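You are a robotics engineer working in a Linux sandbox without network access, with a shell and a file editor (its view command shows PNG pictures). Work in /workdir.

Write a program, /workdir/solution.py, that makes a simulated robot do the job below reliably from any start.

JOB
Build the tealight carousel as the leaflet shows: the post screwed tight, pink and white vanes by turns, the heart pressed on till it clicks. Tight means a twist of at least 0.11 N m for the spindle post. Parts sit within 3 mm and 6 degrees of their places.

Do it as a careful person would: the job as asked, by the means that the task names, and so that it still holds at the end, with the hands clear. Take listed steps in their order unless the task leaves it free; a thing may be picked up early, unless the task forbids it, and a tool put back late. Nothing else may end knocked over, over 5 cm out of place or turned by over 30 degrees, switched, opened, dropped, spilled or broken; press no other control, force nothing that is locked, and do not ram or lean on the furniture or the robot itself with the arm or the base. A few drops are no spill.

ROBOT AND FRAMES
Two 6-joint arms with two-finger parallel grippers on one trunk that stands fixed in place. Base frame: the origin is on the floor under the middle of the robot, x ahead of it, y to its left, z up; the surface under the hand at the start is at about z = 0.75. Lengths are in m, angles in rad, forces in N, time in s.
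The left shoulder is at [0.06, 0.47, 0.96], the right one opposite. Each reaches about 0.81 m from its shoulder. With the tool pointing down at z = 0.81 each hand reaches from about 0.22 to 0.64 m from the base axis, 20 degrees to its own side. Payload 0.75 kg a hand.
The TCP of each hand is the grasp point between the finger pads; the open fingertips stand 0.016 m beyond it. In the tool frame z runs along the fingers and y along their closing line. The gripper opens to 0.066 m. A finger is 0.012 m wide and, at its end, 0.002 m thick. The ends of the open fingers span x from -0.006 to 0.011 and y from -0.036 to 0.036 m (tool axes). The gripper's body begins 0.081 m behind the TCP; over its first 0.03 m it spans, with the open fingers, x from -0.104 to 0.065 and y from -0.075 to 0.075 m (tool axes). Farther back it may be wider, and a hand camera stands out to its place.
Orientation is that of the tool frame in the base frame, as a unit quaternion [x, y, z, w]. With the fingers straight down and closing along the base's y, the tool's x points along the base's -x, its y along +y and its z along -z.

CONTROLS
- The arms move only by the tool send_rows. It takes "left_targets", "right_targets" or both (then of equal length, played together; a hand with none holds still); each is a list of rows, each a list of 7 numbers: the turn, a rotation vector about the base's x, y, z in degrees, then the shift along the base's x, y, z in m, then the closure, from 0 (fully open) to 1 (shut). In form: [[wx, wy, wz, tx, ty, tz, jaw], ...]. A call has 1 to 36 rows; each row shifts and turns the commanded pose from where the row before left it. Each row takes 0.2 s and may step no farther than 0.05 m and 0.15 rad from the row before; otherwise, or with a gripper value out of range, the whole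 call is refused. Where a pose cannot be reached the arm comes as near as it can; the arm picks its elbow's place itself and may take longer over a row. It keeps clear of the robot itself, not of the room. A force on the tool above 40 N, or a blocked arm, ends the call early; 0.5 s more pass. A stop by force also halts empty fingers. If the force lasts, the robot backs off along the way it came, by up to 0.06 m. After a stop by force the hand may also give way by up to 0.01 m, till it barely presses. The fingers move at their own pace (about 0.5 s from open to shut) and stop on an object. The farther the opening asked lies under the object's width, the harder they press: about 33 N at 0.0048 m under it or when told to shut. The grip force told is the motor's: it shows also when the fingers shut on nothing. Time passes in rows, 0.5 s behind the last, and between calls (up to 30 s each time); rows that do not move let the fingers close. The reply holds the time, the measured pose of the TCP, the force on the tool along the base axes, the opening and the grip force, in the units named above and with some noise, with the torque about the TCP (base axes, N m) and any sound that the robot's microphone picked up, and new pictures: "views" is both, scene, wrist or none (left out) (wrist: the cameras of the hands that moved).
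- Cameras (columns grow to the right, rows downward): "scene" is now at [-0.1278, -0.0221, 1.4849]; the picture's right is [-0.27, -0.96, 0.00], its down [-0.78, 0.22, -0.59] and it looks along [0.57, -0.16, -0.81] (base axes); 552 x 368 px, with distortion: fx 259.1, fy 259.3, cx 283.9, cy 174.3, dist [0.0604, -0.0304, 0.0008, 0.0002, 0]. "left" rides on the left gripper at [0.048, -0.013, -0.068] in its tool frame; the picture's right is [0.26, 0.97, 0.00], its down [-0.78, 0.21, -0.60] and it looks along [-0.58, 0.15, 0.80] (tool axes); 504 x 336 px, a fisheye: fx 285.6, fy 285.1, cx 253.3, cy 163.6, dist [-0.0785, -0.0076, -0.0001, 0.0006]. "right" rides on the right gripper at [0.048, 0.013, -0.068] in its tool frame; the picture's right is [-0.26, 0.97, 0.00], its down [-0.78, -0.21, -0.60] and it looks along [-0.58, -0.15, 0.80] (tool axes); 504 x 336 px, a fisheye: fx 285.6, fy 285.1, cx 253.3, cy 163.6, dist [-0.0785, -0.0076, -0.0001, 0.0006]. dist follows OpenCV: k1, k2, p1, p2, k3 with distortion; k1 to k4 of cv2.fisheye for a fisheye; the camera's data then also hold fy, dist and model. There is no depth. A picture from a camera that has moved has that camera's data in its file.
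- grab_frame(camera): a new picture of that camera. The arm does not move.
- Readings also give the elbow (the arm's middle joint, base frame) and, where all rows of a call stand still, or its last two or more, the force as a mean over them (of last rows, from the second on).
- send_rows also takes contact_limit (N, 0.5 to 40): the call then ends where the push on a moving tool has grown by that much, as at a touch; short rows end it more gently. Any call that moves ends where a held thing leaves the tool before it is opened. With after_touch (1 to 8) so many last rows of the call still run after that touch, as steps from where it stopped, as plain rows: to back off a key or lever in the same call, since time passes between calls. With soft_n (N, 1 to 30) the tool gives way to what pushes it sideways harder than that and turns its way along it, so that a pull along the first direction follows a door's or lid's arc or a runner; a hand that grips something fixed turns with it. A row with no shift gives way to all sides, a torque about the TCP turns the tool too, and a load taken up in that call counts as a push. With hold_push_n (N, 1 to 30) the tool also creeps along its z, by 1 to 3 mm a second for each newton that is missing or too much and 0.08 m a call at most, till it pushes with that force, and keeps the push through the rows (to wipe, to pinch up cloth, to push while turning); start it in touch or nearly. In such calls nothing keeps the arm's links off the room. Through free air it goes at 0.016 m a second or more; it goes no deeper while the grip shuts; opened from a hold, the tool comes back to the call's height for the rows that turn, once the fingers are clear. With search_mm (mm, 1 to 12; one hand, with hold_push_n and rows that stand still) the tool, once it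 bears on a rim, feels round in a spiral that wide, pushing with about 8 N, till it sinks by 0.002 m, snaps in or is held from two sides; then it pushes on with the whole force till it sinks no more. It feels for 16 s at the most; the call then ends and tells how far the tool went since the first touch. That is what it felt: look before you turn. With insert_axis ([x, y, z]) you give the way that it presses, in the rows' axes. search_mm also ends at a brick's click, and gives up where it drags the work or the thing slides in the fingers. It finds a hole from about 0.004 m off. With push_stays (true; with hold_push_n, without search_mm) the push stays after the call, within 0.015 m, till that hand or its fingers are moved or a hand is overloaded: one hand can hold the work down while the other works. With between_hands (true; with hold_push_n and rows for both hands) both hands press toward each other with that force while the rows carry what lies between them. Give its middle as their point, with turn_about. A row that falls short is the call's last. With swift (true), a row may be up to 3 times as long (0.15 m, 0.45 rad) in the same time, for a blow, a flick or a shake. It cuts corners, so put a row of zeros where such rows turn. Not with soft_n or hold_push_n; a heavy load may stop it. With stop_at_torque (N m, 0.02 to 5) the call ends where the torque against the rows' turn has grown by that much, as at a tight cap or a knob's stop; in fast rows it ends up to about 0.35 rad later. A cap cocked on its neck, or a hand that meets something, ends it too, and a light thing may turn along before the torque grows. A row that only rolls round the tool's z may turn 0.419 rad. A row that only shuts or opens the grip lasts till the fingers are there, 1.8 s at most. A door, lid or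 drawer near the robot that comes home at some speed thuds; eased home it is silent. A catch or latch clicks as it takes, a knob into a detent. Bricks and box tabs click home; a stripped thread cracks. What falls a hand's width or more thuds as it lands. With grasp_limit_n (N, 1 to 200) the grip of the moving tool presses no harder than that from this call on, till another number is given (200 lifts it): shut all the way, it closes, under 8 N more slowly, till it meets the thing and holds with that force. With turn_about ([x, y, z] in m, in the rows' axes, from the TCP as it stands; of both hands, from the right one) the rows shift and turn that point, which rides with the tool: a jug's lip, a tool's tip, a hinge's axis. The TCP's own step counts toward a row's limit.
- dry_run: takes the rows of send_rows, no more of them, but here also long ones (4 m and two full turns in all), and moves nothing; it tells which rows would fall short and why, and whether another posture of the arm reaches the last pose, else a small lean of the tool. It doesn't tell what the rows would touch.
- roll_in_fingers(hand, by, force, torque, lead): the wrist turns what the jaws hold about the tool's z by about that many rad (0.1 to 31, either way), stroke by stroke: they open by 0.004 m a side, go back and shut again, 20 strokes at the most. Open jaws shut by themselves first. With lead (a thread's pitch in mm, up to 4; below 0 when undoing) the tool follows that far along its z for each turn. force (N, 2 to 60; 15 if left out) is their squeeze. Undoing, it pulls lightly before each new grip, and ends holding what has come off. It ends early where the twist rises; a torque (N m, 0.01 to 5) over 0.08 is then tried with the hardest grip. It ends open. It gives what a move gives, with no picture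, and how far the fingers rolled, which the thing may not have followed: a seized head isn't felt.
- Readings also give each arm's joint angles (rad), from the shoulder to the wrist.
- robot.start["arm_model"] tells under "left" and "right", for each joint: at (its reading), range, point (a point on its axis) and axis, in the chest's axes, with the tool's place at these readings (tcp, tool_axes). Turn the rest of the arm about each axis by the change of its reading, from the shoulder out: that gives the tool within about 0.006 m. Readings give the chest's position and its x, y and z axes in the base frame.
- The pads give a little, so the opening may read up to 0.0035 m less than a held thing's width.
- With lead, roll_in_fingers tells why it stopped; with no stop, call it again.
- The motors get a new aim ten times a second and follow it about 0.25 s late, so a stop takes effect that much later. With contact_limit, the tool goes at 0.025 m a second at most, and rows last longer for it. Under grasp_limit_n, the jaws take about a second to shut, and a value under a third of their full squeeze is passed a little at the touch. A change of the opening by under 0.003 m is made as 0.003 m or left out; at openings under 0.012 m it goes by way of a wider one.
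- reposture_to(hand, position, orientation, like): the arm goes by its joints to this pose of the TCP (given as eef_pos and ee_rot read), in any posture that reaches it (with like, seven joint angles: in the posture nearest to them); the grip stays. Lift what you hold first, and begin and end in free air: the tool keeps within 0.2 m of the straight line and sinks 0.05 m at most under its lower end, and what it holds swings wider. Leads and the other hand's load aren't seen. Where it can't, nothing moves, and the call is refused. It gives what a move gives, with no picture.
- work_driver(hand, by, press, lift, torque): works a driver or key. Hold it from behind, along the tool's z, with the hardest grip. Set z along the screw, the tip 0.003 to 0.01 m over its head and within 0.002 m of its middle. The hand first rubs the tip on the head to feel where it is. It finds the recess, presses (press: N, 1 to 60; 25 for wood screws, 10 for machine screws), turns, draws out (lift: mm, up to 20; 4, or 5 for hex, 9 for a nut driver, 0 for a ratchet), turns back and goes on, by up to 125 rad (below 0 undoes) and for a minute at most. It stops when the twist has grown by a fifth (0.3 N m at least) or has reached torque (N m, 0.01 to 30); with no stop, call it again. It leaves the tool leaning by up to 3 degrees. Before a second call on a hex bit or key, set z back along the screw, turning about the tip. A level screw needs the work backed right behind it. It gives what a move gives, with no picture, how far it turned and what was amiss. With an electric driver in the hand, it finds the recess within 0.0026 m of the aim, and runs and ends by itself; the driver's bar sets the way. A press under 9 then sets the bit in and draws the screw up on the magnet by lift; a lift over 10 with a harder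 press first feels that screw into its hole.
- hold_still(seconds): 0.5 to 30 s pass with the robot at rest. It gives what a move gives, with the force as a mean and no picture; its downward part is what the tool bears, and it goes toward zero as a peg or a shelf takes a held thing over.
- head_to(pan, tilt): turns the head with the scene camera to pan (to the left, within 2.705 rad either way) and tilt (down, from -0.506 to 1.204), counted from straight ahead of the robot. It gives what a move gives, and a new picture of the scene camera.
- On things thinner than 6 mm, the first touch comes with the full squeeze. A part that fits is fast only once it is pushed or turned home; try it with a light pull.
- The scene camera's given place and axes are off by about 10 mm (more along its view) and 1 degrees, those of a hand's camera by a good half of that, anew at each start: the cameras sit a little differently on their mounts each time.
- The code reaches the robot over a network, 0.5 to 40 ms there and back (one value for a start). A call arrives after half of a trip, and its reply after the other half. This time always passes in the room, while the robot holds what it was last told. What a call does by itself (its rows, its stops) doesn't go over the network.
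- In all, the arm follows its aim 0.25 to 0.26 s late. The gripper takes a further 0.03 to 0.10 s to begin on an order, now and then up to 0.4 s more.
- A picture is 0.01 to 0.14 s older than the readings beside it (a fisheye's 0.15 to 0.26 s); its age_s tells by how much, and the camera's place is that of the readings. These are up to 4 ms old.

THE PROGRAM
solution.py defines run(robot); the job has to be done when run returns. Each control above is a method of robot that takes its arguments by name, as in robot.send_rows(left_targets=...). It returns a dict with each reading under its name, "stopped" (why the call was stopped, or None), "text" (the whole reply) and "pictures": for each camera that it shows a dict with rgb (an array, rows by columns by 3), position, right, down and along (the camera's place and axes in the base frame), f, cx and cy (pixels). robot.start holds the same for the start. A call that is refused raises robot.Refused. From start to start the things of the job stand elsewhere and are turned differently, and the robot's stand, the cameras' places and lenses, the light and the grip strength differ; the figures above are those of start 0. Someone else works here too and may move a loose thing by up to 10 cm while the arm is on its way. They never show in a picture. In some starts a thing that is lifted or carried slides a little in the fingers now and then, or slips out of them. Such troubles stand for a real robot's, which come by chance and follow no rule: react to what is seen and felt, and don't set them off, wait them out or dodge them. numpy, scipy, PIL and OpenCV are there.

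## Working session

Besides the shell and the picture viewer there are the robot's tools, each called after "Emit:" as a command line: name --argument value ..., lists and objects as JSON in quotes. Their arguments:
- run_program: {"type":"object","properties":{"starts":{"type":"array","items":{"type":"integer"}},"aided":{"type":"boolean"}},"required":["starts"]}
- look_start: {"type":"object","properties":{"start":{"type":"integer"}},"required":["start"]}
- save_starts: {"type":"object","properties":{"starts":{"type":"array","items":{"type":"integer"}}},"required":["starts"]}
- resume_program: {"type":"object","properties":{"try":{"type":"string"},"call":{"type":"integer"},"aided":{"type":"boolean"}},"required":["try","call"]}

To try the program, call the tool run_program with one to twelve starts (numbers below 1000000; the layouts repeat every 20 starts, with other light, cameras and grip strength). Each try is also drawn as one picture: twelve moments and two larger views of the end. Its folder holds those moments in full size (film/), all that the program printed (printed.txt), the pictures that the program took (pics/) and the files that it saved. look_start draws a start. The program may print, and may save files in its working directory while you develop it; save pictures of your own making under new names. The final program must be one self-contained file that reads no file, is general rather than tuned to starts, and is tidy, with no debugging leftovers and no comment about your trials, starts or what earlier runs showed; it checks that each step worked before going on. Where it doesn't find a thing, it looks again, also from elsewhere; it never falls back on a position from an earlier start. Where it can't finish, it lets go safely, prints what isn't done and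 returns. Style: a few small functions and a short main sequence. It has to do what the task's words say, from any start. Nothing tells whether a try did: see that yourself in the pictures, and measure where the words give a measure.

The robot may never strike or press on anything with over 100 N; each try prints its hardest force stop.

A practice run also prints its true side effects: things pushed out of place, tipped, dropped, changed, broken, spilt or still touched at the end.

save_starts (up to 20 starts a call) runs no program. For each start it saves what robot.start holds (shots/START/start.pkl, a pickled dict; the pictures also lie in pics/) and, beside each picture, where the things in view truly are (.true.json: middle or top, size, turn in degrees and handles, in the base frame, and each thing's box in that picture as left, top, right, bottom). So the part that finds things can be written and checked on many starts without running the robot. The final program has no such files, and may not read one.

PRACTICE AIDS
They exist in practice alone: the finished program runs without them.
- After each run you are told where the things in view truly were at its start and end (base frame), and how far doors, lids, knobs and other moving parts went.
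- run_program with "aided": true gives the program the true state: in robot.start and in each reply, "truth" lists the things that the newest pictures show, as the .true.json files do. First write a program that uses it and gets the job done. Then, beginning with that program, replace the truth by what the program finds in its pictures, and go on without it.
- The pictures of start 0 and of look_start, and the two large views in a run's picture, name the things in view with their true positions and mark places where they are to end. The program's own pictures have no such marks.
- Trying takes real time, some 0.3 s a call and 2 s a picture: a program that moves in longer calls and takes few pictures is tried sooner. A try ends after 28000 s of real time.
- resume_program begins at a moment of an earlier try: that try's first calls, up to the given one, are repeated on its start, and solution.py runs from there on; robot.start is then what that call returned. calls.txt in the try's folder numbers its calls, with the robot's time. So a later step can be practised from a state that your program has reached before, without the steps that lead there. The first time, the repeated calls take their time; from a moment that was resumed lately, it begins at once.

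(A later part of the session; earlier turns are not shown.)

```bash
cd /workdir; cat src/e_parts.py src/f_cell.py
```

```text
# ---------------------------------------------------------------- finding the parts

Grasp = namedtuple("Grasp", "tool width fits")
Kind = namedtuple("Kind", "name shape colour count sure force grasps rests leans yaws rolls", defaults=[(0,)])


def pinches(point, width, frames, leans, fits=True, rolls=(0,)):
    """Grasps with the fingertips at a point (mm) of the part. Those that fit serve to set it into its place."""
    return [Grasp(pose(np.multiply(point, MM)) @ frame @ aim(0, lean, roll) @ pose(-TIP), width * MM, fits)
            for frame in frames for lean in leans for roll in rolls]


def about(start, step):
    return [turn("z", yaw) for yaw in range(start, 360, step)]


def lying(roll, pitch=0):
    return turn("y", pitch) @ turn("x", roll)


LEVEL = [np.eye(4)]
EITHER_WAY = (0, 180)
VANE_GRASPS = (pinches((3, 0, 4.5), 9.6, LEVEL, (-44, -36, -28, -20), True, EITHER_WAY)
               + pinches((3, 0, 4.5), 9.6, LEVEL, (0, 15, 30), False, EITHER_WAY)
               + pinches((17, 0, 4.5), 9.6, LEVEL, (-30, -15, 0, 15), False, EITHER_WAY)
               + pinches((17, 0, 8.1), 9.6, [lying(180)], (-15, 0, 15), False, EITHER_WAY)
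               + pinches((16, 1.5, 6.3), 12.6, [lying(90)], (-30, -15, 0, 15, 30), False, EITHER_WAY)
               + pinches((24, 1.5, 6.3), 12.6, [lying(90)], (-30, -15, 0, 15, 30), False, EITHER_WAY)
               + pinches((58, -5.3, 3.6), 1.8, [lying(118)], (-25, 0, 25), False, EITHER_WAY)
               + pinches((16, -1.5, 6.3), 12.6, [lying(-90)], (-15, 0, 15), False, EITHER_WAY))
HEART_GRASPS = [grasp for sign in (1, -1) for grasp in (
    pinches((0, 1.5 * sign, 8.5), 15.8, [turn("z", 90 * sign)], (36, 44, 52), True, EITHER_WAY)
    + pinches((0, 1.5 * sign, 8.5), 15.8, [turn("z", 90 * sign)], (70, 85, 100, 115, 130, 142), False, EITHER_WAY)
    + pinches((0, 2 * sign, 21), 42.4, [lying(90 * sign)], (-48, -35, -20, 20, 35, 48), False, EITHER_WAY))]
KINDS = {kind.name: kind for kind in (
    Kind("plinth", PLINTH, "grey", 1, 0.62, 0, [], [], LEVEL, range(0, 90, 15)),
    Kind("post", POST, "gold", 1, 0.62, 200, pinches((0, 0, 82), 24.2, about(0, 15), (32, 38, 45)), LEVEL, LEVEL, [0]),
    Kind("hub", HUB, "brown", 1, 0.62, 200, pinches((0, 0, 7), 57.2, about(30, 60), (15, 25, 32, 40, 48)), LEVEL, LEVEL, range(0, 60, 15)),
    Kind("heart", HEART, "red", 1, 0.62, 200, HEART_GRASPS, [lying(94), lying(-94)], [lying(94)], range(0, 360, 20)),
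    *[Kind(colour + " vane", VANES[colour], colour, 3, 0.75, 200, VANE_GRASPS, [lying(-38, 11), lying(-74, -6), lying(31), lying(133)],
           [lying(roll) for roll in range(-165, 180, 30)], range(0, 360, 15), (0, 12, -12, -25)) for colour in VANES],
    Kind("tealight", TEALIGHT, "wax", 4, 0.82, 14, pinches((0, 0, 10.5), 38, about(0, 20), (0, 12, 24, 34)), LEVEL, LEVEL, [0]))}


def grounded(shape, at):
    """The pose raised or lowered till the shape just touches the board."""
    return shift(z=-place(at, shape.corners)[:, 2].min()) @ at


def seeds(views, kind, count):
    """The small spots on and round the board that have the part's colour in most pictures."""
    grid = np.mgrid[-260:221:4, -480:481:4].transpose(1, 2, 0) * MM
    merit, found = np.zeros(grid.shape[:2]), []
    for height in (60 * MM,) if kind.name == "post" else (3 * MM, 14 * MM, 26 * MM):
        evidence = np.array([view.evidence(kind.colour, np.dstack([grid, np.full(grid.shape[:2], height)])) for view in views])
        agreement = cv2.GaussianBlur(evidence.sum(0) / (np.abs(evidence).sum(0) + 1), (0, 0), 1.0)
        merit = np.maximum(merit, np.minimum(cv2.morphologyEx(agreement, cv2.MORPH_TOPHAT, np.ones((14, 14))), agreement + 0.7))
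    merit[(grid[..., 0] > 0.19) | (np.linalg.norm(grid, axis=2) < 92 * MM) & (kind.colour in ("white", "wax", "gold"))] = 0
    while len(found) < count and merit.max() > 0.3:
        peak = np.argmax(merit)
        blobs = cv2.connectedComponents((merit > 0.55 * merit.max()).astype(np.uint8))[1]
        away = np.linalg.norm(grid - grid.reshape(-1, 2)[peak], axis=2)
        found.append(grid[(blobs == blobs.flat[peak]) & (away < 1.6 * kind.shape.radius)].mean(0))
        merit[np.minimum(away, np.linalg.norm(grid - found[-1], axis=2)) < 25 * MM] = 0
    return found


def weigh(views, kind, guess):
    """The fit from this guess and its merit."""
    found = fit(views, kind.shape, guess, spread(4, 10), (10, 7, 5, 3, 2), [(BOARD, np.eye(4))])
    sunk = ramp(-clearance(kind.shape, found.pose, ROOM, np.eye(4), 0), 0, 4 * MM)
    return (1 - 0.7 * sunk) * found.support ** 3 * coverage(views, kind.shape, found.pose[None])[0] / max(len(views), 1), kind, found


def examine(views, kind, spot):
    """The poses in which a part of this kind best explains what the pictures show round a spot."""
    views = [view for view in views if view.shows(np.array([[*spot, 0.015]]))[0]]
    views = sorted(views, key=lambda view: np.linalg.norm(view.pose[:2, 3] - spot))[:5]
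    middle = np.concatenate([spots for colour, spots, _ in kind.shape.skin if colour == kind.colour]).mean(0)
    poses = [turn("z", yaw) @ lean for lean in kind.leans for yaw in kind.yaws]
    poses = np.array([shift(*spot - place(at, middle)[:2]) @ grounded(kind.shape, at) for at in poses])
    scores, options = coverage(views, kind.shape, poses), []
    for attempt in range(8):
        if views and np.isfinite(scores.max()) and (attempt < 2 or 0.22 < max(option[2].support for option in options) < 0.8):
            guess = poses[np.argmax(scores)]
            scores[np.einsum("ijk,jk->i", poses[:, :3, :3], guess[:3, :3]) > 2.2] = -np.inf
            at = search(lambda trials: coverage(views, kind.shape, trials @ pose(-middle)), guess @ pose(middle), spread(7, 12), 6, 80)
            options.append(weigh(views, kind, at @ pose(-middle)))
            if "vane" in kind.name and options[-1][2].support > 0.45:
                options.append(weigh(views, kind, options[-1][2].pose @ shift(z=12.8 * MM) @ turn("x", 180)))
    return options


class Part:
    """A thing of the kit. Its pose is kept relative to what carries it: a hand, another part or (None) the board."""

    def __init__(self, kind, at):
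        self.kind, self.shape, self.at, self.on = kind, kind.shape, at, None

    @property
    def pose(self):
        return self.on.pose @ self.at if self.on else self.at

    @property
    def middle(self):
        return place(self.pose, self.shape.middle)

    @property
    def held(self):
        return isinstance(self.on, Arm)

    def put(self, at, on=None):
        self.at, self.on = inverse(on.pose) @ at if on else at, on


def find_parts(views, known):
    """The parts that the pictures show and that the known ones still lack: the clear ones at once, then the best of the rest."""
    def lacking(kind):
        return kind.count - sum(part.kind is kind for part in parts)

    def admit(options, slack):
        for merit, kind, found in sorted(options, key=lambda option: -option[0]):
            new = Part(kind, found.pose)
            if merit > 0 and found.support > kind.sure - slack and lacking(kind) and all(np.linalg.norm(new.middle - p.middle) > 0.024 for p in parts):
                new.found = merit, found  # dev
                parts.append(new)

    parts, unclear = list(known), []
    for kind in filter(lacking, KINDS.values()):
        for spot in seeds(views, kind, 20):
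            taken = [np.linalg.norm(place(p.pose, p.shape.points)[:, :2] - spot, axis=1).min() < 0.012 for p in parts if p.kind is kind]
            if lacking(kind) and not any(taken):
                options = examine(views, kind, spot)
                admit(options, 0.0)
                unclear += options
    admit(unclear, 0.12)
    return parts[len(known):]


# ---------------------------------------------------------------- the work cell (frame: the board's top under the plinth's middle)

def strain(q):
    """How awkward a posture is; infinite where the arm cannot work in it."""
    _, lean, elbow, twist, pitch, roll = np.moveaxis(q, -1, 0)
    works = (lean < 78) & (elbow > 25) & (elbow < 150) & (np.abs(twist) < 125) & (pitch > 13) & (pitch < 120) & (np.abs(roll) < 162)
    return np.where(works, 3 * ramp(-elbow, -50, -25) ** 2 + 3 * ramp(-pitch, -30, -13) ** 2 + (twist / 90) ** 2 + (roll / 160) ** 4, np.inf)


def viewpoint(target, rotation, distance):
    """The tool pose from which the hand's camera sees the target just beyond the fingertips."""
    return pose(target) @ rotation @ shift(*-(np.array([0.048, 0, -0.068]) + distance * unit(np.array([-0.42, 0, 0.9]))))


def find_board(view, guess, doubt):
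    """The pose near guess that puts the teal board and the gap of its plinth where the picture has them."""
    grid = np.mgrid[-232:193:14, -420:421:14].reshape(2, -1).T
    radius = np.linalg.norm(grid, axis=1)
    spots = np.c_[grid, 12.0 * (radius < 84)] * MM
    weights = np.where((np.abs(grid - [-20, 0]) < [170, 380]).all(1) & (radius > 84), 1.0, -1.0) * np.where(np.abs(radius - 84) < 30, 3, 1)
    return search(lambda poses: view.evidence("teal", place(poses, spots)) @ weights, guess, doubt, 8, 300)


class Cell:
    """The two arms and what is known of the things on the board."""

    def __init__(self, robot):
        self.robot, self.plinth, self.parts = robot, Part(KINDS["plinth"], np.eye(4)), []
        picture = robot.head_to(pan=0.0, tilt=0.9)["pictures"]["scene"]
        view = View(picture, camera_of(picture))
        self.board = board = find_board(view, shift(0.5, 0, 0.759), spread((70, 100, 0.1), (0.01, 0.01, 8)))
        self.arms = {side: Arm(robot, side, board) for side in SHOULDERS}

    def other(self, arm):
        return self.arms["left" if arm.side == "right" else "right"]

    def loose(self, *names):
        return [part for part in self.parts if part.kind.name in names and part.on is None]

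    def fitted(self, *names):
        return [part for part in self.parts if part.kind.name in names and isinstance(part.on, Part)]

    def room_for(self, shape, at, enough, ignoring=()):
        things = [(ROOM, np.eye(4)), (BOARD, np.eye(4))] + [(p.shape, p.pose) for p in self.parts if p not in ignoring and not p.held]
        for thing in things:
            enough = clearance(shape, at, *thing, enough)
        return enough

    def bulk(self, arm, tool):
        """The forearm, the hand and its load at a tool pose."""
        return arm.limbs(tool, arm.gap) + [(p.shape, tool @ p.at) for p in self.parts if p.on is arm]

    def leeway(self, arm, tool, enough):
        """How far the hand and its load keep from everything at a tool pose; the other hand counts as wider than it is."""
        other = self.other(arm)
        for load in self.bulk(arm, tool):
            enough = self.room_for(*load, enough)
            for thing in self.bulk(other, other.pose):
                enough = clearance(*load, *thing, enough + 0.025) - 0.025
        return enough

    def travel(self, arm, goal):
        """Takes the hand to a pose in free air: straight through the joint angles or by way of higher places."""
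        def above(tool, height):
            inward = unit((arm.shoulder - tool[:3, 3]) * [1, 1, 0])
            options = [arm.calibration.joints(pose(height * UP + k * inward) @ tool) for k in (0, 0.02, 0.05, 0.1)]
            return next((q for q in options if q[2] > 25), options[-1])

        def passable(path, margin):
            return all(self.leeway(arm, arm.calibration.tool(q), margin + MM) >= margin for start, end in zip(path, path[1:])
                       for q in np.linspace(start, end, int(np.abs(end - start).max() / 2.5) + 2)[1:])

        ends = min(self.leeway(arm, tool, 0.02) for tool in (arm.pose, goal))
        heights = sorted(itertools.product((0, 0.04, 0.09, 0.16), repeat=2), key=sum)
        for margin, (first, last) in itertools.product((ends - 3 * MM, min(ends - 3 * MM, 6 * MM)), heights):
            path = [arm.q] + [above(tool, h) for tool, h in ((arm.pose, first), (goal, last)) if h] + [arm.calibration.joints(goal)]
            if passable(path, margin):
                return arm.swing(path[1:])
        raise Trouble("the %s arm finds no free way" % arm.side)

    def park(self, arm):
        sign = np.sign(arm.shoulder[1])
        aside = pose(arm.shoulder * [1, 1, 0] + [0.26, -0.02 * sign, 0.25]) @ aim(-5 * sign, 0)
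        if np.linalg.norm(difference(aside, arm.pose)[:3]) > 0.03:
            self.travel(arm, aside)

    def look(self, *arms):
        """Takes a picture with each of these hands and tunes their calibration by it."""
        reply = self.robot.send_rows(views="wrist", **{arm.side + "_targets": [[0.0] * 6 + [arm.jaw]] for arm in arms})
        for arm in self.arms.values():
            arm.read(reply)
        return [self.register(arm, reply["pictures"][arm.side]) for arm in arms]

    def register(self, arm, picture):
        view, known = View(picture, np.eye(4)), arm.calibration
        if known.pictures < 6 and arm.gap > 0.06:
            known.learn(view, arm.shape, known.lens, (5, 3, 2) if known.pictures else (30, 20, 12, 8, 5, 3, 2))

        def camera(state):
            return known.tool(arm.q, state) @ known.lens(state)

        view.pose = camera(known.state)
        view.screens = [(a.shape, a.pose) for a in self.arms.values()] + [(p.shape, p.pose) for p in self.parts]
        if not known.pictures:
            doubt = known.doubt
            known.learn(view, KIT, camera, (12, 8, 5, 3, 2), find_board(view, np.eye(4), 3 * known.expected(camera)[1]))
            known.doubt = doubt
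        found = known.learn(view, BOARD if self.parts else KIT, camera, (16, 12, 8, 5, 3, 2) if known.pictures < 4 else (5, 3, 2))
        view.found = found  # dev
        view.screens = [(a.shape, a.pose) for a in self.arms.values()]
        known.pictures += found.support > 0.3
        return view

    def survey(self):
        """Pictures of the whole board, beginning with the plinth from several sides."""
        views = []
        for arm in self.arms.values():
            self.park(self.other(arm))
            arm.grip(OPEN)
            sign, towards = np.sign(arm.shoulder[1]), heading(-arm.shoulder)
            stations = [(0, 0, towards, 18, 0, 0.27), (0, 0, towards, 25, 60, 0.25), (0, 0, towards + 25 * sign, 20, -60, 0.25),
                        (-140, 90, towards / 2, -8, 0, 0.27), (-130, 280, 0, -10, 0, 0.27), (-30, 340, -50 * sign, -15, 0, 0.27),
                        (40, 310, 0, -5, 0, 0.27), (-10, 180, towards, -5, 0, 0.27), (70, 110, towards, 12, 0, 0.28)]
            for x, y, azimuth, tilt, roll, distance in stations:
                options = [viewpoint([x * MM, sign * y * MM, 0], aim(azimuth, tilt + more, roll), distance + farther)
                           for farther in (0, 0.04, 0.08) for more in (0, 6, 12, 20)]
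                for tool in options:
                    if strain(arm.calibration.joints(tool)) < 3 and self.leeway(arm, tool, 0.021) > 0.02:
                        self.travel(arm, tool)
                        views += self.look(arm)
                        break
        return views
```

```bash
cd /workdir; cat src/g_plan.py src/h_skills.py
```

```text
# ---------------------------------------------------------------- choosing grasps

Carry = namedtuple("Carry", "arm grasp gap roll to final")


def rolled(degrees):
    """A vane turns like this about its bar when fingers shut on it askew, or let it go short of its rest."""
    return shift(z=6.3 * MM) @ turn("x", degrees) @ shift(z=-6.3 * MM)


def resting_places(cell, part):
    """Poses on free spots of the board in which the part could be put down for a new grasp."""
    shape = part.shape
    things = np.concatenate([BOARD.points[BOARD.points[:, 2] > MM]] + [place(p.pose, p.shape.points) for p in cell.parts if p is not part])
    spots = [spot for spot in itertools.product(np.arange(-0.13, 0.111, 0.04), np.arange(-0.32, 0.321, 0.04))
             if np.linalg.norm(spot) > 0.15 and np.linalg.norm(things[:, :2] - spot, axis=1).min() > shape.radius + 0.006]
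    poses = [grounded(shape, yaw @ rest @ pose(-shape.middle)) for rest in part.kind.rests for yaw in about(0, 20)]
    return [shift(*spot) @ at for spot in spots for at in poses]


def hold_costs(poses, arm, grasp, gap, floor):
    """How awkward the grasp is with the part in each of the poses."""
    tools, costs = poses @ grasp.tool, np.full(len(poses), np.inf)
    fair = np.flatnonzero(tools[:, 2, 2] < -0.45)
    fair = fair[(tools[fair, 2, :3] @ hand_shape(round(gap / MM)).corners.T).min(1) + tools[fair, 2, 3] > floor[fair]]
    costs[fair] = strain(arm.calibration.rough_joints(tools[fair]))
    return costs


def graspable(cell, part, at, arm, grasp, gap, margin):
    """Whether the open hand can come in and out with the part lying at a pose."""
    return all(cell.room_for(*limb, 2 * margin, [part]) >= margin for back in (0, 0.012, 0.03, 0.05)
               for limb in arm.limbs(at @ grasp.tool @ shift(z=-back), gap))


def plan(cell, part, goals, fitting=True):
    """The first carry on the easiest way to one of the goals, where need be by putting the part down and grasping it anew."""
    holds, rolls, places = list(itertools.product(cell.arms.values(), part.kind.grasps)), part.kind.rolls, resting_places(cell, part)
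    for stops, spare, margin in (([], 11 * MM, 4 * MM), (places, 11 * MM, 4 * MM), (places, 7 * MM, MM)):
        poses = np.array([part.pose, *goals, *stops])
        final = np.isin(np.arange(len(poses)), np.arange(len(goals)) + 1)
        gaps = [min(grasp.width + spare, OPEN) for _, grasp in holds]
        floor = np.where(np.arange(len(poses)), 2 * MM, -9 * MM)
        costs = np.dstack([np.transpose([hold_costs(poses @ rolled(roll), *hold, gap, floor) for hold, gap in zip(holds, gaps)])
                           + (roll / 14) ** 2 for roll in rolls])
        costs[final, :, 1:] = np.inf
        costs[np.ix_(final, [fitting and not grasp.fits for _, grasp in holds])] = np.inf
        best, checked = costs.min(2), set()
        while route := [(p, h, costs[p, h].argmin()) for p, h in easiest(best, final)]:
            for p, h, r in route:
                if (p, h, r) not in checked and not (final[p] and fitting):
                    checked.add((p, h, r))
                    if not graspable(cell, part, poses[p] @ rolled(rolls[r]), *holds[h], gaps[h], margin):
                        costs[p, h, r] = np.inf
                        best[p, h] = costs[p, h].min()
                        break
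            else:
                (_, h, first), (p, _, second) = route[:2]
                return Carry(*holds[h], gaps[h], rolled(rolls[first]), poses[p] @ rolled(rolls[second]), final[p])
    return None


def easiest(costs, final, carries=4):
    """The cheapest chain of (pose, hold) pairs that leads from the first pose to a final one."""
    ahead = [np.where(final, 0.0, np.inf)]
    for _ in range(carries):
        ahead.append(np.minimum(ahead[0], (costs + (costs + ahead[-1][:, None]).min(0)).min(1) + 4))
    p, route = 0, []
    while np.isfinite(ahead.pop()[p]) and not final[p]:
        totals = costs[p] + costs + ahead[-1][:, None]
        to, h = np.unravel_index(np.argmin(totals), totals.shape)
        route += [(p, h), (to, h)]
        p = to
    return route


# ---------------------------------------------------------------- handling a part

def sight(cell, views, part, *doubts):
    """Corrects the part's pose by these pictures, with the first doubt that will do. Returns whether they show it there."""
    screens = [(BOARD, np.eye(4))] + [(p.shape, p.pose) for p in cell.parts if p is not part]
    shape = WAX if part.shape is TEALIGHT and part.on else part.shape
    fits = [fit(views, shape, part.pose, doubt, (12, 8, 5, 3, 2) if doubt[0, 0] > 2 * MM ** 2 else (5, 3, 2), screens) for doubt in doubts]
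    found = next(found for found in fits if found.support >= max(other.support for other in fits) - 0.1)
    show(cell, views, part, found)  # dev
    seen = found.support > part.kind.sure - 0.3 and found.count > 20
    if seen:
        part.put(found.pose, part.on)
    return seen


def insist(cell, views, part, *doubts):
    if not sight(cell, views, part, *doubts):
        raise Trouble("the %s is not where it should be" % part.kind.name)


IN_HAND = spread(0.7, 0.8), spread(2.5, 5)


def watch(cell, arm, spot, across, distances=(0.16, 0.19, 0.23), tilts=(10, 22, 34, 46)):
    """Takes this hand's camera to a place from which it sees the spot at a good angle to another line of sight."""
    tools = np.array([viewpoint(spot, aim(azimuth, tilt, roll), distance)
                      for azimuth in range(0, 360, 15) for tilt in tilts for roll in (-30, 0, 30) for distance in distances])
    eyes = (tools @ arm.calibration.lens())[:, :3, 3]
    angles = arm.calibration.rough_joints(tools)
    costs = (0.3 * strain(angles) + 3 * (unit(eyes - spot) @ unit(across)) ** 2 + 15 * np.linalg.norm(eyes - spot, axis=1)
             + np.abs(angles - arm.q).max(1) / 150)
    screens = cell.bulk(cell.other(arm), cell.other(arm).pose)[:1] + [(p.shape, p.pose) for p in cell.parts if "vane" in p.kind.name and p.on and not p.held]
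    around = spot + 6 * MM * np.array([[1, 0, 0.3], [-1, 0, 0.3], [0, 1, 0.3], [0, -1, 0.3]])
    for k in np.argsort(costs)[:np.isfinite(costs).sum()]:
        hidden = np.any([shape.hides(place(inverse(at), around), place(inverse(at), eyes[k]), 0) for shape, at in screens], 0)
        if hidden.sum() < 2 and cell.leeway(arm, tools[k], 0.016) > 0.015:
            return cell.travel(arm, tools[k])
    raise Trouble("the %s hand finds no place to look from" % arm.side)


def pick(cell, part, carry):
    """Looks at the part from close by, grasps it and lifts it."""
    arm, hold = carry.arm, carry.roll @ carry.grasp.tool
    cell.park(cell.other(arm))
    arm.grip(OPEN)
    watch(cell, arm, part.middle, (part.pose @ hold)[:3, :3] @ [-0.42, 0, 0.9], tilts=(-20, -5, 10, 25))
    views = cell.look(arm)
    insist(cell, views, part, spread(3, 6))
    arm.grip(max(carry.gap, 0.04))
    cell.travel(arm, part.pose @ hold @ shift(z=-0.05))
    views += cell.look(arm)
    insist(cell, views[1:], part, spread(1, 2))
    insist(cell, views, part, spread(1.5, 4))
    tool = part.pose @ hold
    arm.grip(carry.gap)
    arm.line(tool @ shift(z=-0.012))
    arm.trim(tool @ shift(z=-0.012), TIP, (1.5, 3))
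    arm.line(tool)
    arm.trim(tool, TIP, (1.2, 1.0), 3)
    arm.grip(0, part.kind.force)
    note("gripped", part.kind.name, arm.side, arm.gap, carry.grasp.width, arm.reply[arm.side + "_gripper_force"], difference(arm.pose, tool) * 1000)  # dev
    if not -min(4 * MM, 0.7 * carry.grasp.width) < arm.gap - carry.grasp.width < 2.5 * MM:
        arm.grip(carry.gap)
        arm.line(tool @ shift(z=-0.05), free=False)
        raise Trouble("the fingers missed the %s" % part.kind.name)
    part.at, part.on = nudged(np.eye(4), difference(inverse(arm.pose) @ tool, np.eye(4)) * [1, 0, 1, 0, 1, 0]) @ inverse(carry.grasp.tool), arm
    arm.line(shift(z=0.05) @ arm.pose, free=False)
    insist(cell, cell.look(arm), part, *IN_HAND)


def let_go(part, on=None):
    arm = part.on
    part.put(part.pose, on)
    arm.grip(arm.gap + 10 * MM)
    arm.line(arm.pose @ shift(z=-0.045), free=False)


def lay_down(cell, part, at):
    """Puts the held part on the board and finds out how it has come to rest."""
    arm = part.on
    cell.travel(arm, shift(z=0.04) @ at @ inverse(part.at))
    sight(cell, cell.look(arm), part, *IN_HAND)
    tool = at @ inverse(part.at)
    arm.line(shift(z=0.005) @ tool)
    arm.trim(shift(z=MM) @ tool, TIP, (4, 0.8), 4)
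    note("  laying", difference(part.pose, at) * 1000, np.array(arm.reply[arm.side + "_ft_force"]))  # dev
    let_go(part)
    arm.grip(OPEN)
    views = cell.look(arm)
    watch(cell, arm, part.middle, views[0].pose[:3, 3] - part.middle, tilts=(-20, -5, 10, 25))
    views += cell.look(arm)
    found = max([weigh(views, part.kind, part.pose)] + examine(views, part.kind, part.middle[:2]), key=lambda option: option[0])[2]
    show(cell, views, part, found)  # dev
    part.put(found.pose)
    checkpoint(cell, "laid")  # dev


def prepare(cell, parts, goals, fitting=True):
    """One of the parts and the carry that takes it to a goal, once it has been put down and grasped anew as often as that needs."""
    for _ in range(7):
        part, carry = next(((part, carry) for part in parts if (carry := plan(cell, part, goals, fitting))), (None, None))
        if not carry:
            break
        note("plan", part.kind.name, carry.arm.side, carry.final, [g is carry.grasp for g in part.kind.grasps].index(True), "gap", carry.gap, "roll %d" % heading(carry.roll[1:, 1]), part.pose[:3, 3] * 1000, "%d" % heading(part.pose[2, [2, 1]]), carry.to[:3, 3] * 1000, "%d" % heading(carry.to[2, [2, 1]]))  # dev
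        if carry.final:
            return part, carry
        pick(cell, part, carry)
        lay_down(cell, part, carry.to)
        parts = [part]
    raise Trouble("no grasp takes a part to its place")


SLACK = {"plinth": spread((2, 2, 0.1), (0.05, 0.05, 2)), "post": spread((1.5, 1.5, 0.5), (0.3, 0.3, 0.1)), "hub": spread((1, 1, 0.5), (1.5, 1.5, 6))}


def measure(cell, part, base, goal):
    """How far the part is from a pose on the base, by the pictures of both hands."""
    views = cell.look(*cell.arms.values())
    insist(cell, views, base, SLACK[base.kind.name])
    screens = [(p.shape, p.pose) for p in cell.parts if p is not base]
    for view in views:
        view.pose = base.pose @ inverse(fit([view], base.shape, base.pose, spread(0.5, 0.1), (3, 2), screens).pose) @ view.pose
    insist(cell, views, part, *IN_HAND)
    note("  miss", difference(part.pose, base.pose @ goal) * [1000, 1000, 1000, 57.3, 57.3, 57.3])  # dev
    return difference(part.pose, base.pose @ goal)


def align(cell, part, base, goal, within):
    """Brings the held part to within so many mm of a pose on the base."""
    arm = part.on
    for _ in range(5):
        miss = measure(cell, part, base, goal)
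        tool, askew = base.pose @ goal @ inverse(part.at), np.linalg.norm(miss[3:]) > np.radians(2)
        if strain(arm.calibration.joints(tool)) > 6 or cell.room_for(arm.shape, tool, MM, [part]) < -2 * MM:
            raise Trouble("the %s has shifted too far in the fingers" % part.kind.name)
        if askew:
            arm.line(tool)
        if arm.trim(tool, part.at[:3, 3], (within, 1.5), 10) and np.linalg.norm(miss[:2]) < 1.5 * MM and not askew:
            return


def seated(miss):
    return np.linalg.norm(miss[:2]) < 2.5 * MM and miss[2] < 2 * MM and np.linalg.norm(miss[3:5]) < np.radians(6)


def hover(cell, part, base, goal, depth):
    """Takes the held part over its place on the base, which is so deep, and has the other hand watch."""
    arm, wanted = part.on, base.pose @ goal
    cell.travel(arm, shift(z=depth + 0.03) @ wanted @ inverse(part.at))
    arm.line(shift(z=depth + 0.007) @ wanted @ inverse(part.at))
    mouth = wanted[:3, 3] + depth * UP * (base.kind.name != "hub")
    watch(cell, cell.other(arm), mouth, (arm.pose @ arm.calibration.lens())[:3, 3] - mouth)


def insert(cell, part, base, goal, depth):
    """Lets the held part feel its way into its place. It starts a little short, as the play carries a sinking tool outward."""
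    arm = part.on
    hover(cell, part, base, goal, depth)
    for _ in range(4):
        start = pose(1.7 * MM * unit((arm.shoulder - base.middle) * [1, 1, 0]) + (depth + 3 * MM) * UP)
        align(cell, part, base, inverse(base.pose) @ start @ base.pose @ goal, 0.7)
        checkpoint(cell, "aligned")  # dev
        arm.sink(search_mm=3)
        miss = measure(cell, part, base, goal)
        if seated(miss):
            return
        arm.line(shift(z=depth + 0.01 - miss[2]) @ arm.pose)
    raise Trouble("the %s does not go in" % part.kind.name)


def leave(cell, part, base, goal):
    """Lets the part go and checks that it stays in its place."""
    let_go(part, base)
    part.at = goal
    if not seated(measure(cell, part, base, goal)):
        part.put(part.pose)
        raise Trouble("the %s does not sit in its place" % part.kind.name)
    note("DONE", part.kind.name, part.at[:3, 3] * 1000, truth(cell, part.kind.name), truth(cell, "plinth"))  # dev
    checkpoint(cell, part.kind.name)  # dev
```

```bash
cd /workdir; cat src/i_steps.py; cat dev/wrap.py; cat solution.py; cat dev/lib.py; cat dev/t30.py
```

```text
# ---------------------------------------------------------------- the leaflet's steps

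VANE_NAMES = ("pink vane", "white vane")
POST_SET, POST_HOME = shift(z=28.8 * MM), shift(z=21.5 * MM)
HUB_HOME, HEART_SET = shift(z=97.7 * MM), shift(z=131 * MM)


def vacant(base, seats, parts):
    return [seat for seat in seats if all(np.linalg.norm((base.pose @ seat - part.pose)[:3, 3]) > 0.01 for part in parts)]


def fetch(cell, name, base, seats):
    """Picks up a part of this name so that it can go to one of the seats; returns the part and that seat."""
    part, carry = prepare(cell, cell.loose(name), [base.pose @ seat for seat in seats])
    pick(cell, part, carry)
    return part, inverse(base.pose) @ carry.to


def seat_tealight(cell):
    rings = vacant(cell.plinth, RINGS, cell.fitted("tealight"))
    tealight, seat = fetch(cell, "tealight", cell.plinth, [ring @ yaw for ring in rings for yaw in about(0, 20)])
    hover(cell, tealight, cell.plinth, seat, 6.4 * MM)
    align(cell, tealight, cell.plinth, shift(z=8.5 * MM) @ seat, 0.45)
    leave(cell, tealight, cell.plinth, seat)


def stand_post(cell):
    post, seat = fetch(cell, "post", cell.plinth, [POST_SET @ yaw for yaw in about(0, 15)])
    insert(cell, post, cell.plinth, seat, 3.5 * MM)
    leave(cell, post, cell.plinth, seat)


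def arc(arm, centre, hold, start, end):
    """The joint angles that take a hold round an upright axis."""
    azimuths = np.linspace(start, end, int(abs(end - start) / 6) + 2)[1:]
    return [arm.calibration.joints(pose(centre) @ turn("z", azimuth) @ hold) for azimuth in azimuths]


def window(arm, centre, hold):
    """The first and last azimuth at which the arm can keep a hold round an upright axis."""
    azimuths = heading(centre - arm.shoulder) + np.arange(-60, 61, 5)
    fair = azimuths[strain(arm.calibration.rough_joints(np.array([pose(centre) @ turn("z", a) @ hold for a in azimuths]))) < 3]
    return (fair[0], fair[-1]) if len(fair) else (0, 0)


COLLAR = pinches((2, 0, 81), 24.2, LEVEL, [45])[0]


def twist(arm, centre):
    """The torque that the arm feels about an upright axis."""
    force, torque = (np.array(arm.reply[arm.side + key]) for key in ("_ft_force", "_wrist_torque"))
    return torque[2] + np.cross(arm.pose[:3, 3] - centre, force)[2]


def stroke(cell, arm, post, start, end, force, look):
    """Goes back with open fingers, looks if asked to, grips the post's collar and turns it. Returns the twist felt at the end."""
    arm.grip(COLLAR.width + 12 * MM)
    views = cell.look(arm) if look else []
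    arm.swing(arc(arm, post.pose[:3, 3], COLLAR.tool, heading(arm.pose[:3, 2]), start))
    if look:
        views += cell.look(arm)
        insist(cell, views, cell.plinth, SLACK["plinth"])
        insist(cell, views, post, SLACK["post"])
    centre = post.pose[:3, 3]
    arm.trim(pose(centre) @ turn("z", start) @ COLLAR.tool, TIP, (1.2, 2), 2)
    if force:
        arm.grip(0, force)
        if abs(arm.gap - COLLAR.width) > 3 * MM:
            raise Trouble("the fingers missed the post")
    arm.swing(arc(arm, centre, COLLAR.tool, start, end) + arc(arm, centre, COLLAR.tool, end, end) * 3, free=False, rest=False)
    note("  stroke", force, twist(arm, centre), post.at[:3, 3] * 1000, arm.gap, truth(cell, "post"), truth(cell, "plinth"))  # dev
    return twist(arm, centre)


def screw_post(cell):
    """Runs the post down with a light grip, then tightens it with one that slips well above the twist asked for."""
    post = cell.fitted("post")[0]
    arm = max(cell.arms.values(), key=lambda arm: np.ptp(window(arm, post.pose[:3, 3], COLLAR.tool)))
    end, start = window(arm, post.pose[:3, 3], COLLAR.tool)
    middle = (start + end) / 2
    cell.park(cell.other(arm))
    arm.grip(COLLAR.width + 12 * MM)
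    tool = pose(post.pose[:3, 3]) @ turn("z", middle) @ COLLAR.tool
    cell.travel(arm, tool @ shift(z=-0.04))
    arm.line(tool)
    try:
        to_go = (post.at[2, 3] - POST_HOME[2, 3]) / (1.25 * MM) * 360
        for k in range(int(to_go / (start - end)) + 2):
            stroke(cell, arm, post, start, end, 7, k % 4 == 0)
        for _ in range(8):
            idle = stroke(cell, arm, post, middle + 15, middle - 15, 0, True)
            if stroke(cell, arm, post, middle + 15, middle - 15, 17, False) - idle > 0.13 and post.at[2, 3] < POST_HOME[2, 3] + 1.5 * MM:
                return
            stroke(cell, arm, post, start, end, 7, False)
        raise Trouble("the post does not get tight")
    finally:
        arm.grip(COLLAR.width + 12 * MM)
        arm.line(arm.pose @ shift(z=-0.05))
        checkpoint(cell, "screwed")  # dev


def set_hub(cell):
    post = cell.fitted("post")[0]
    hub, seat = fetch(cell, "hub", post, [HUB_HOME @ yaw for yaw in about(0, 10)])
    insert(cell, hub, post, seat, 40 * MM)
    leave(cell, hub, post, seat)


PUSHER = pose([-0.07, 0, 0.008]) @ aim(0, 45) @ pose(-TIP)


def spin(cell, hub, degrees):
    """Turns the rotor by up to so many degrees, by pushing one of its vanes with the shut fingertips."""
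    way, centre, options = np.sign(degrees), hub.pose[:3, 3], []
    for arm, vane in itertools.product(cell.arms.values(), cell.fitted(*VANE_NAMES)):
        first, last = window(arm, centre, PUSHER)
        start = wrap(heading(-vane.pose[:3, 0]) - 30 * way)
        if first - 5 <= start <= last + 5:
            options.append((min(abs(degrees) + 10, way * ((last if way > 0 else first) - start)), arm, start))
    reach, arm, start = max(options, key=lambda option: option[0], default=(0, None, 0))
    if reach < 15:
        raise Trouble("no vane is in reach to turn the rotor by")
    cell.park(cell.other(arm))
    arm.grip(0)
    tool, end = pose(centre) @ turn("z", start) @ PUSHER, start + way * reach
    cell.travel(arm, tool @ shift(z=-0.055))
    arm.line(tool)
    arm.swing([q for q in arc(arm, centre, PUSHER, start, end) for _ in range(2)] + arc(arm, centre, PUSHER, end, end - 10 * way))
    hub.put(pose(centre) @ turn("z", way * (reach - 10)) @ pose(-centre) @ hub.pose, hub.on)
    arm.line(arm.pose @ shift(z=-0.055))
    arm.grip(OPEN)
    note("spun", arm.side, degrees, start, reach, heading(hub.pose[:3, 0]))  # dev
    find_rotor(cell, arm, hub)
    note("spun to", heading(hub.pose[:3, 0]), truth(cell, "hub"))  # dev
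    checkpoint(cell, "spun")  # dev


def find_rotor(cell, arm, hub):
    """Finds out how the rotor stands, by its vanes first and then by the hub."""
    watch(cell, arm, hub.middle, [1, 0, 0], distances=(0.2, 0.24))
    views = cell.look(arm)
    yaws = np.array(about(0, 3))
    scores = sum(coverage(views, vane.shape, hub.pose @ yaws @ vane.at) for vane in cell.fitted(*VANE_NAMES))
    hub.at = hub.at @ yaws[np.argmax(scores)]
    insist(cell, views, hub, SLACK["hub"])


def fit_vane(cell, name):
    """Pink vanes go into every other hole. The rotor is turned till such a hole is on the side of the hand."""
    hub, vanes = cell.fitted("hub")[0], cell.fitted(*VANE_NAMES)
    holes = vacant(hub, SOCKETS, vanes)
    if vanes and name == "pink vane":
        holes = [hole for hole in holes if abs(angle(hole[:3, 0], vanes[0].at[:3, 0]) - 120) < 30]
    vane, carry = prepare(cell, cell.loose(name), [hub.pose @ yaw @ SOCKETS[0] for yaw in about(0, 10)])
    for _ in range(6):
        turns = [wrap(heading(carry.to[:3, 0]) - heading((hub.pose @ hole)[:3, 0])) for hole in holes]
        hole = holes[np.argmin(np.abs(turns))]
        if not vanes or strain(carry.arm.calibration.joints(hub.pose @ hole @ carry.grasp.tool)) < 2:
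            break
        spin(cell, hub, min(turns, key=abs))
    pick(cell, vane, carry)
    insert(cell, vane, hub, hole, 13 * MM)
    leave(cell, vane, hub, hole)
exec(open('/workdir/dev/lib.py').read())
T0=time.time()
def log(*a): print(*a,file=open('log.txt','a'))
ROBOT=None
def note(*a):
    log('[%d %.0fs %.0fr]'%(ROBOT.n,ROBOT.last['time'],time.time()-T0),*[np.round(x,2) if isinstance(x,np.ndarray) else (round(x,4) if isinstance(x,float) else x) for x in a])
NS=[0]
def show(cell,views,part,found):
    NS[0]+=1; os.makedirs('fits',exist_ok=True); d=difference(found.pose,part.pose)
    note('   fit %03d'%NS[0],part.kind.name,'sup %.2f n %d'%(found.support,found.count),d[:3]*1000,np.degrees(d[3:]).round(1),'sd',np.sqrt(np.diag(found.doubt))[:3]*1000)
    scr=[(BOARD,np.eye(4))]+[(p.shape,p.pose) for p in cell.parts if p is not part]
    if views: pickle.dump(([(v.key,v.pose,[(round(s.gapmm),a) for s,a in v.screens if hasattr(s,'gapmm')]) for v in views],part.kind.name,part.pose,found.pose,[(p.kind.name,p.pose) for p in cell.parts if p is not part]),open('fits/%03d.pkl'%NS[0],'wb'))
    if views: cv2.imwrite('fits/%03d.jpg'%NS[0],np.hstack([draw(v,[(WAX if part.shape is TEALIGHT and part.on else part.shape,found.pose)],3,(480,400),scr) for v in views[:4]]))
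class Rec:
    """counts calls and keeps the replies"""
    def __init__(s,robot,n=0):
        global ROBOT; ROBOT=s
        s.r=robot; s.start=robot.start; s.Refused=robot.Refused; s.n=n; s.last=robot.start; s.truth={}
    def __getattr__(s,k):
        if k.startswith('__'): raise AttributeError(k)
        f=getattr(s.r,k)
        def g(*a,**kw):
            s.n+=1; r=f(*a,**kw)
            if 'time' in r: s.last=r
            if r.get('stopped'): note('STOPPED',r['stopped'])
            for key in r:
                if 'sound' in key and r[key]: note('SOUND',key,r[key])
            return r
        return g
def checkpoint(cell,name=''):
    A={h:({k:v for k,v in a.__dict__.items() if k not in('robot','calibration','reply')},a.calibration.__dict__) for h,a in cell.arms.items()}
    P=[(p.kind.name,p.at,p.on and (p.on.side if p.held else cell.parts.index(p.on))) for p in cell.parts]
    pickle.dump((ROBOT.n,cell.board,A,P),open('ck_%d.pkl'%ROBOT.n,'wb')); note('CHECKPOINT',name)
def restore(robot,path):
    n,board,A,P=pickle.load(open(path,'rb')); cell=Cell.__new__(Cell); cell.robot=Rec(robot,n) if robot else None; cell.board=board; cell.arms={}
    for h,(a,c) in A.items():
        arm=cell.arms[h]=Arm.__new__(Arm); arm.__dict__.update(a); arm.robot=cell.robot; arm.reply=robot and robot.start
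        if not hasattr(arm,'stray'): arm.stray=np.zeros(6); arm.unsure=np.pad(arm.unsure,((0,0),(0,1),(0,1)))
        arm.calibration=Calibration.__new__(Calibration); arm.calibration.__dict__.update(c)
    cell.parts=[]
    if len(P[0])==4: P=[('plinth',np.eye(4),None)]+[(k,at,0 if done else h) for k,at,h,done in P]
    cell.parts=[Part(KINDS[k],at) for k,at,h in P]; cell.plinth=cell.parts[0]
    for p,(k,at,h) in zip(cell.parts,P): p.on=cell.parts[h] if isinstance(h,int) else cell.arms.get(h)
    return cell
def truth(cell,name,reply=None):
    """true poses (board frame needs plinth centre) of things of that name in the last reply"""
    return [(t['centre'],t['yaw'],t['tilt']) for t in (reply or ROBOT.last).get('truth',[]) if name in t['name']]
def named(cell,name): return [p for p in cell.parts if p.kind.name==name]
def said(arm): return [l for l in arm.reply['text'].split('\n') if not l.startswith(('left_','right_','left joints','right joints','chest','head','time'))]
_hs=hand_shape
def hand_shape(g): s=_hs(g); s.gapmm=g; return s
_vi=View.__init__
def _vi2(self,picture,*a): _vi(self,picture,*a); self.key=(np.round(picture['position'],4).tolist(),int(picture['rgb'].sum()))
View.__init__=_vi2
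def load_fit(d,k):
    V,name,prior,found,others=pickle.load(open(d+'/fits/%03d.pkl'%k,'rb')); out=[]; J={f:json.load(open(f)) for f in glob.glob(d+'/pics/*t.json')}
    for key,at,hands in V:
        for f,j in J.items():
            if np.allclose(j['position'],key[0],atol=2e-4):
                rgb=cv2.imread(f[:-4]+'png')[...,::-1].copy()
                if int(rgb.sum())==key[1]: out.append(View(dict(j,rgb=rgb),at,[(hand_shape(g),a) for g,a in hands])); break
    return out,KINDS[name],prior,found,[(BOARD,np.eye(4))]+[(KINDS[n].shape,a) for n,a in others]
exec(open('/workdir/dev/wrap.py').read())
import traceback
def run(robot):
    cell=Cell(Rec(robot)); views=cell.survey(); note('surveyed'); cell.parts=[cell.plinth]+find_parts(views,[cell.plinth]); note('found',len(cell.parts)); checkpoint(cell,'survey')
    try:
        for k in range(7):
            try:
                if cell.loose('tealight'): seat_tealight(cell)
            except Trouble as t:
                note('TROUBLE',t,truth(cell,'tealight'))
                if 'sit' not in str(t): raise
        stand_post(cell); screw_post(cell); set_hub(cell)
        for n in VANE_NAMES:
            for k in range(3): fit_vane(cell,n)
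    except Exception: log(traceback.format_exc()); print(traceback.format_exc()[-100:])
    checkpoint(cell,'end')
import glob,pickle,time,json,os
for _f in sorted(glob.glob('/workdir/src/*.py')): exec(compile(open(_f).read(),_f,'exec'))
exec(open('/workdir/dev/plot.py').read())
np.set_printoptions(precision=3, suppress=True, linewidth=200)
def draw(view, items, scale=3, crop=None, screens=(), centre=None, flip=True, gamma=1.0):
    im = cv2.resize((255*(view.rgb/255)**gamma).astype(np.uint8)[..., ::-1], None, fx=scale, fy=scale, interpolation=cv2.INTER_CUBIC)
    allp=[]
    for k,(shape, at) in enumerate(items):
        seen = shape.outline((inverse(at) @ view.pose)[:3, 3]); P=place(at, shape.points[seen]); allp.append(view.project(P))
        px = view.project(P[view.shows(P,screens)]) if len(P) else []
        for p in (np.array(px) + 0.5) * scale - 0.5:
            cv2.circle(im, tuple(int(x) for x in (p * 16).round()), 14, [(0,255,0),(0,0,255),(255,0,0),(0,255,255)][k%4 if len(items)<5 else 0], -1, cv2.LINE_AA, 4)
    if crop:
        c=(allp[0].min(0)+allp[0].max(0))/2*scale if centre is None else view.project(np.array(centre))*scale
        im=cv2.getRectSubPix(im,crop,(float(c[0]),float(c[1])))
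    return np.ascontiguousarray(im[::-1,::-1]) if flip and view.fisheye else im
def cam(p): return pose(p['position'],Rotation.from_matrix(np.c_[p['right'],p['down'],p['along']]).as_matrix())
def rd(r,h): return pose(r[h+'_eef_pos'],Rotation.from_quat(r[h+'_ee_rot']).as_matrix())
exec(open('/workdir/dev/t27.py').read().split("def do(")[0])
def desc(p): u=p.pose[2]; return '%s(%d@%d,%d)'%(p.kind.name[0],np.degrees(np.arctan2(u[1],u[2])),*p.middle[:2]*1000)
def do(cell,p,goals,fitting=True):
    s=''
    for k in range(5):
        try: c=plan(cell,p,goals,fitting)
        except Trouble: s+='FAIL'+desc(p); break
        s+=c.arm.side[0].upper()+('' if c.final else '>'); st=max(strain(c.arm.calibration.rough_joints(np.array([p.pose@c.roll@c.grasp.tool,c.to@c.grasp.tool])))); s+='r'*int(c.roll[1,1]<.99)+'t'*int(c.gap<c.grasp.width+.008 and c.gap<OPEN); p.put(c.to)
        if 'vane' in p.kind.name and not (c.final and fitting): p.put(max([c.to@rolled(-r) for r in p.kind.rolls],key=lambda a:max(a[2,:3]@r[2,:3] for r in p.kind.rests)))
        if st>2: s+='!'
        if c.final: break
    return s
GOALS={'hub':[shift(z=.119)@y for y in about(0,10)],'heart':[shift(z=.15)@y for y in about(90,180)]}
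GOALS['pink vane']=GOALS['white vane']=[g@SOCKETS[0] for g in GOALS['hub']]
def make_room(cell,out):
    g=Part(KINDS['plinth']._replace(shape=CAROUSEL),np.eye(4))
    for p in list(cell.parts):
        if p.kind.name in GOALS and p.kind.name!='hub':
            keep=cell.parts; cell.parts=[q for q in keep if q.kind.name not in('post','hub')]+[g]
            try: plan(cell,p,GOALS[p.kind.name]); blocked=False
            except Trouble: blocked=True
            cell.parts=keep
            if blocked: d=desc(p); out.append(d+do(cell,p,[a for a in resting_places(cell,p) if abs(place(a,p.shape.middle)[1])>.19],False))
for n in map(int,sys.argv[1:]):
    cell=fake(n); t0=time.time(); out=[]; K=lambda k:[p for p in cell.parts if p.kind.name==k]
    cell.parts=[Part(KINDS['plinth'],np.eye(4))]+cell.parts
    for p,r in zip(K('tealight'),RINGS): p.put(r)
    make_room(cell,out); out.append('|'); K('post')[0].put(shift(z=.0215)); make_room(cell,out); out.append('|')
    hub=K('hub')[0]; out.append('hub '+do(cell,hub,GOALS['hub']))
    g=Part(KINDS['plinth']._replace(shape=CAROUSEL),np.eye(4)); cell.parts.append(g)
    for name in ('pink vane','white vane'):
        for p in K(name): out.append(name[0]+do(cell,p,GOALS[name])); cell.parts.remove(p)
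    out.append('heart '+do(cell,K('heart')[0],GOALS['heart']))
    print(n,' '.join(out),'%.0fs'%(time.time()-t0),flush=True)
```

```bash
cd /workdir; tail -n 25 runs/029_start40/log.txt | cut -c1-260; echo ------; tail -n 22 runs/029_start47/log.txt | cut -c1-260; echo -----; tail -n 25 runs/029_start43/log.txt | cut -c1-260
```

```text
[69 131s 122r]       trim [0.26 0.57 0.89] [ 0.1  0.6 -2.1]
[70 132s 123r]       trim [0.16 0.47 0.69] [-5.  -3.5 -2.3]
[71 134s 124r]       trim [-1.49 -1.18 -1.46] [ 5.2  4.7 -1. ]
[72 135s 125r]       trim [-0.1  -0.18 -0.29] [ 2.8  1.6 -1.1]
[75 139s 130r]    fit 009 plinth sup 0.81 n 1511 [-0.16  0.13  0.08] [-0. -0.  0.] sd [0.1  0.1  0.07]
[75 139s 130r]    fit 010 tealight sup 0.48 n 132 [-0.54  0.04 -0.62] [-0.4 -0.3  0. ] sd [0.22 0.24 0.23]
[75 139s 130r] TROUBLE the tealight is not where it should be [([0.386, 0.081, 0.77], -117.0, 0), ([0.346, -0.031, 0.77], -105.0, 0), ([0.452, -0.103, 0.786], -41.0, 0), ([0.305, -0.192, 0.77], 0.0, 0)]
Traceback (most recent call last):
  File "solution.py", line 8, in run
    if cell.loose('tealight'): seat_tealight(cell)
                               ~~~~~~~~~~~~~^^^^^^
  File "/workdir/src/i_steps.py", line 26, in seat_tealight
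    leave(cell, tealight, cell.plinth, seat)
    ~~~~~^^^^^^^^^^^^^^^^^^^^^^^^^^^^^^^^^^^
  File "/workdir/src/h_skills.py", line 177, in leave
    if not seated(measure(cell, part, base, goal)):
                  ~~~~~~~^^^^^^^^^^^^^^^^^^^^^^^^
  File "/workdir/src/h_skills.py", line 125, in measure
    insist(cell, views, part, *IN_HAND)
    ~~~~~~^^^^^^^^^^^^^^^^^^^^^^^^^^^^^
  File "/workdir/src/h_skills.py", line 20, in insist
    raise Trouble("the %s is not where it should be" % part.kind.name)
<run_path>.Trouble: the tealight is not where it should be

[75 139s 130r] CHECKPOINT end
------
[102 188s 187r]       trim [ 0.36 -0.23  0.6 ] [ 2.1 -2.7 -2.5]
[105 192s 191r]    fit 019 plinth sup 0.83 n 1327 [ 0.07 -0.19  0.09] [-0. -0. -0.] sd [0.1  0.11 0.07]
[105 192s 191r]    fit 020 tealight sup 0.46 n 132 [ 1.58 -0.43  1.58] [-0.2  2.   0. ] sd [0.33 0.31 0.17]
[105 192s 191r] TROUBLE the tealight is not where it should be [([0.418, 0.132, 0.77], -114.0, 0), ([0.502, -0.053, 0.786], -84.0, 0), ([0.503, 0.023, 0.789], 166.0, 8), ([0.415, -0.176, 0.77], -60.0, 0)]
Traceback (most recent call last):
  File "solution.py", line 8, in run
    if cell.loose('tealight'): seat_tealight(cell)
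                               ~~~~~~~~~~~~~^^^^^^
  File "/workdir/src/i_steps.py", line 26, in seat_tealight
    leave(cell, tealight, cell.plinth, seat)
    ~~~~~^^^^^^^^^^^^^^^^^^^^^^^^^^^^^^^^^^^
  File "/workdir/src/h_skills.py", line 177, in leave
    if not seated(measure(cell, part, base, goal)):
                  ~~~~~~~^^^^^^^^^^^^^^^^^^^^^^^^
  File "/workdir/src/h_skills.py", line 125, in measure
    insist(cell, views, part, *IN_HAND)
    ~~~~~~^^^^^^^^^^^^^^^^^^^^^^^^^^^^^
  File "/workdir/src/h_skills.py", line 20, in insist
    raise Trouble("the %s is not where it should be" % part.kind.name)
<run_path>.Trouble: the tealight is not where it should be

[105 192s 191r] CHECKPOINT end
-----
[666 1484s 1552r]       trim [0.1  0.7  0.07] [ 1.8  0.3 -1.4]
[667 1485s 1553r] gripped white vane right 0.009 0.0096 33.1 [ 0.19 -0.21  0.36  1.85 -2.91 -0.66]
[669 1488s 1557r]    fit 159 white vane sup 0.84 n 46 [-0.07  0.01  0.25] [ 0.2 -0.5  0.3] sd [0.44 0.2  0.43]
[673 1499s 1567r]    fit 160 hub sup 0.79 n 246 [-0.23 -0.44 -0.07] [-0.5  0.3  0.4] sd [0.13 0.12 0.11]
[673 1499s 1567r]    fit 161 white vane sup 0.42 n 169 [ 0.25 -0.08  0.52] [ 0.2 -0.1 -0.4] sd [0.13 0.16 0.14]
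Traceback (most recent call last):
  File "solution.py", line 14, in run
    for k in range(3): fit_vane(cell,n)
                       ~~~~~~~~^^^^^^^^
  File "/workdir/src/i_steps.py", line 164, in fit_vane
    insert(cell, vane, hub, hole, 13 * MM)
    ~~~~~~^^^^^^^^^^^^^^^^^^^^^^^^^^^^^^^^
  File "/workdir/src/h_skills.py", line 163, in insert
    align(cell, part, base, inverse(base.pose) @ start @ base.pose @ goal, 0.7)
    ~~~~~^^^^^^^^^^^^^^^^^^^^^^^^^^^^^^^^^^^^^^^^^^^^^^^^^^^^^^^^^^^^^^^^^^^^^^
  File "/workdir/src/h_skills.py", line 134, in align
    miss = measure(cell, part, base, goal)
  File "/workdir/src/h_skills.py", line 125, in measure
    insist(cell, views, part, *IN_HAND)
    ~~~~~~^^^^^^^^^^^^^^^^^^^^^^^^^^^^^
  File "/workdir/src/h_skills.py", line 20, in insist
    raise Trouble("the %s is not where it should be" % part.kind.name)
<run_path>.Trouble: the white vane is not where it should be

[673 1499s 1567r] CHECKPOINT end
```

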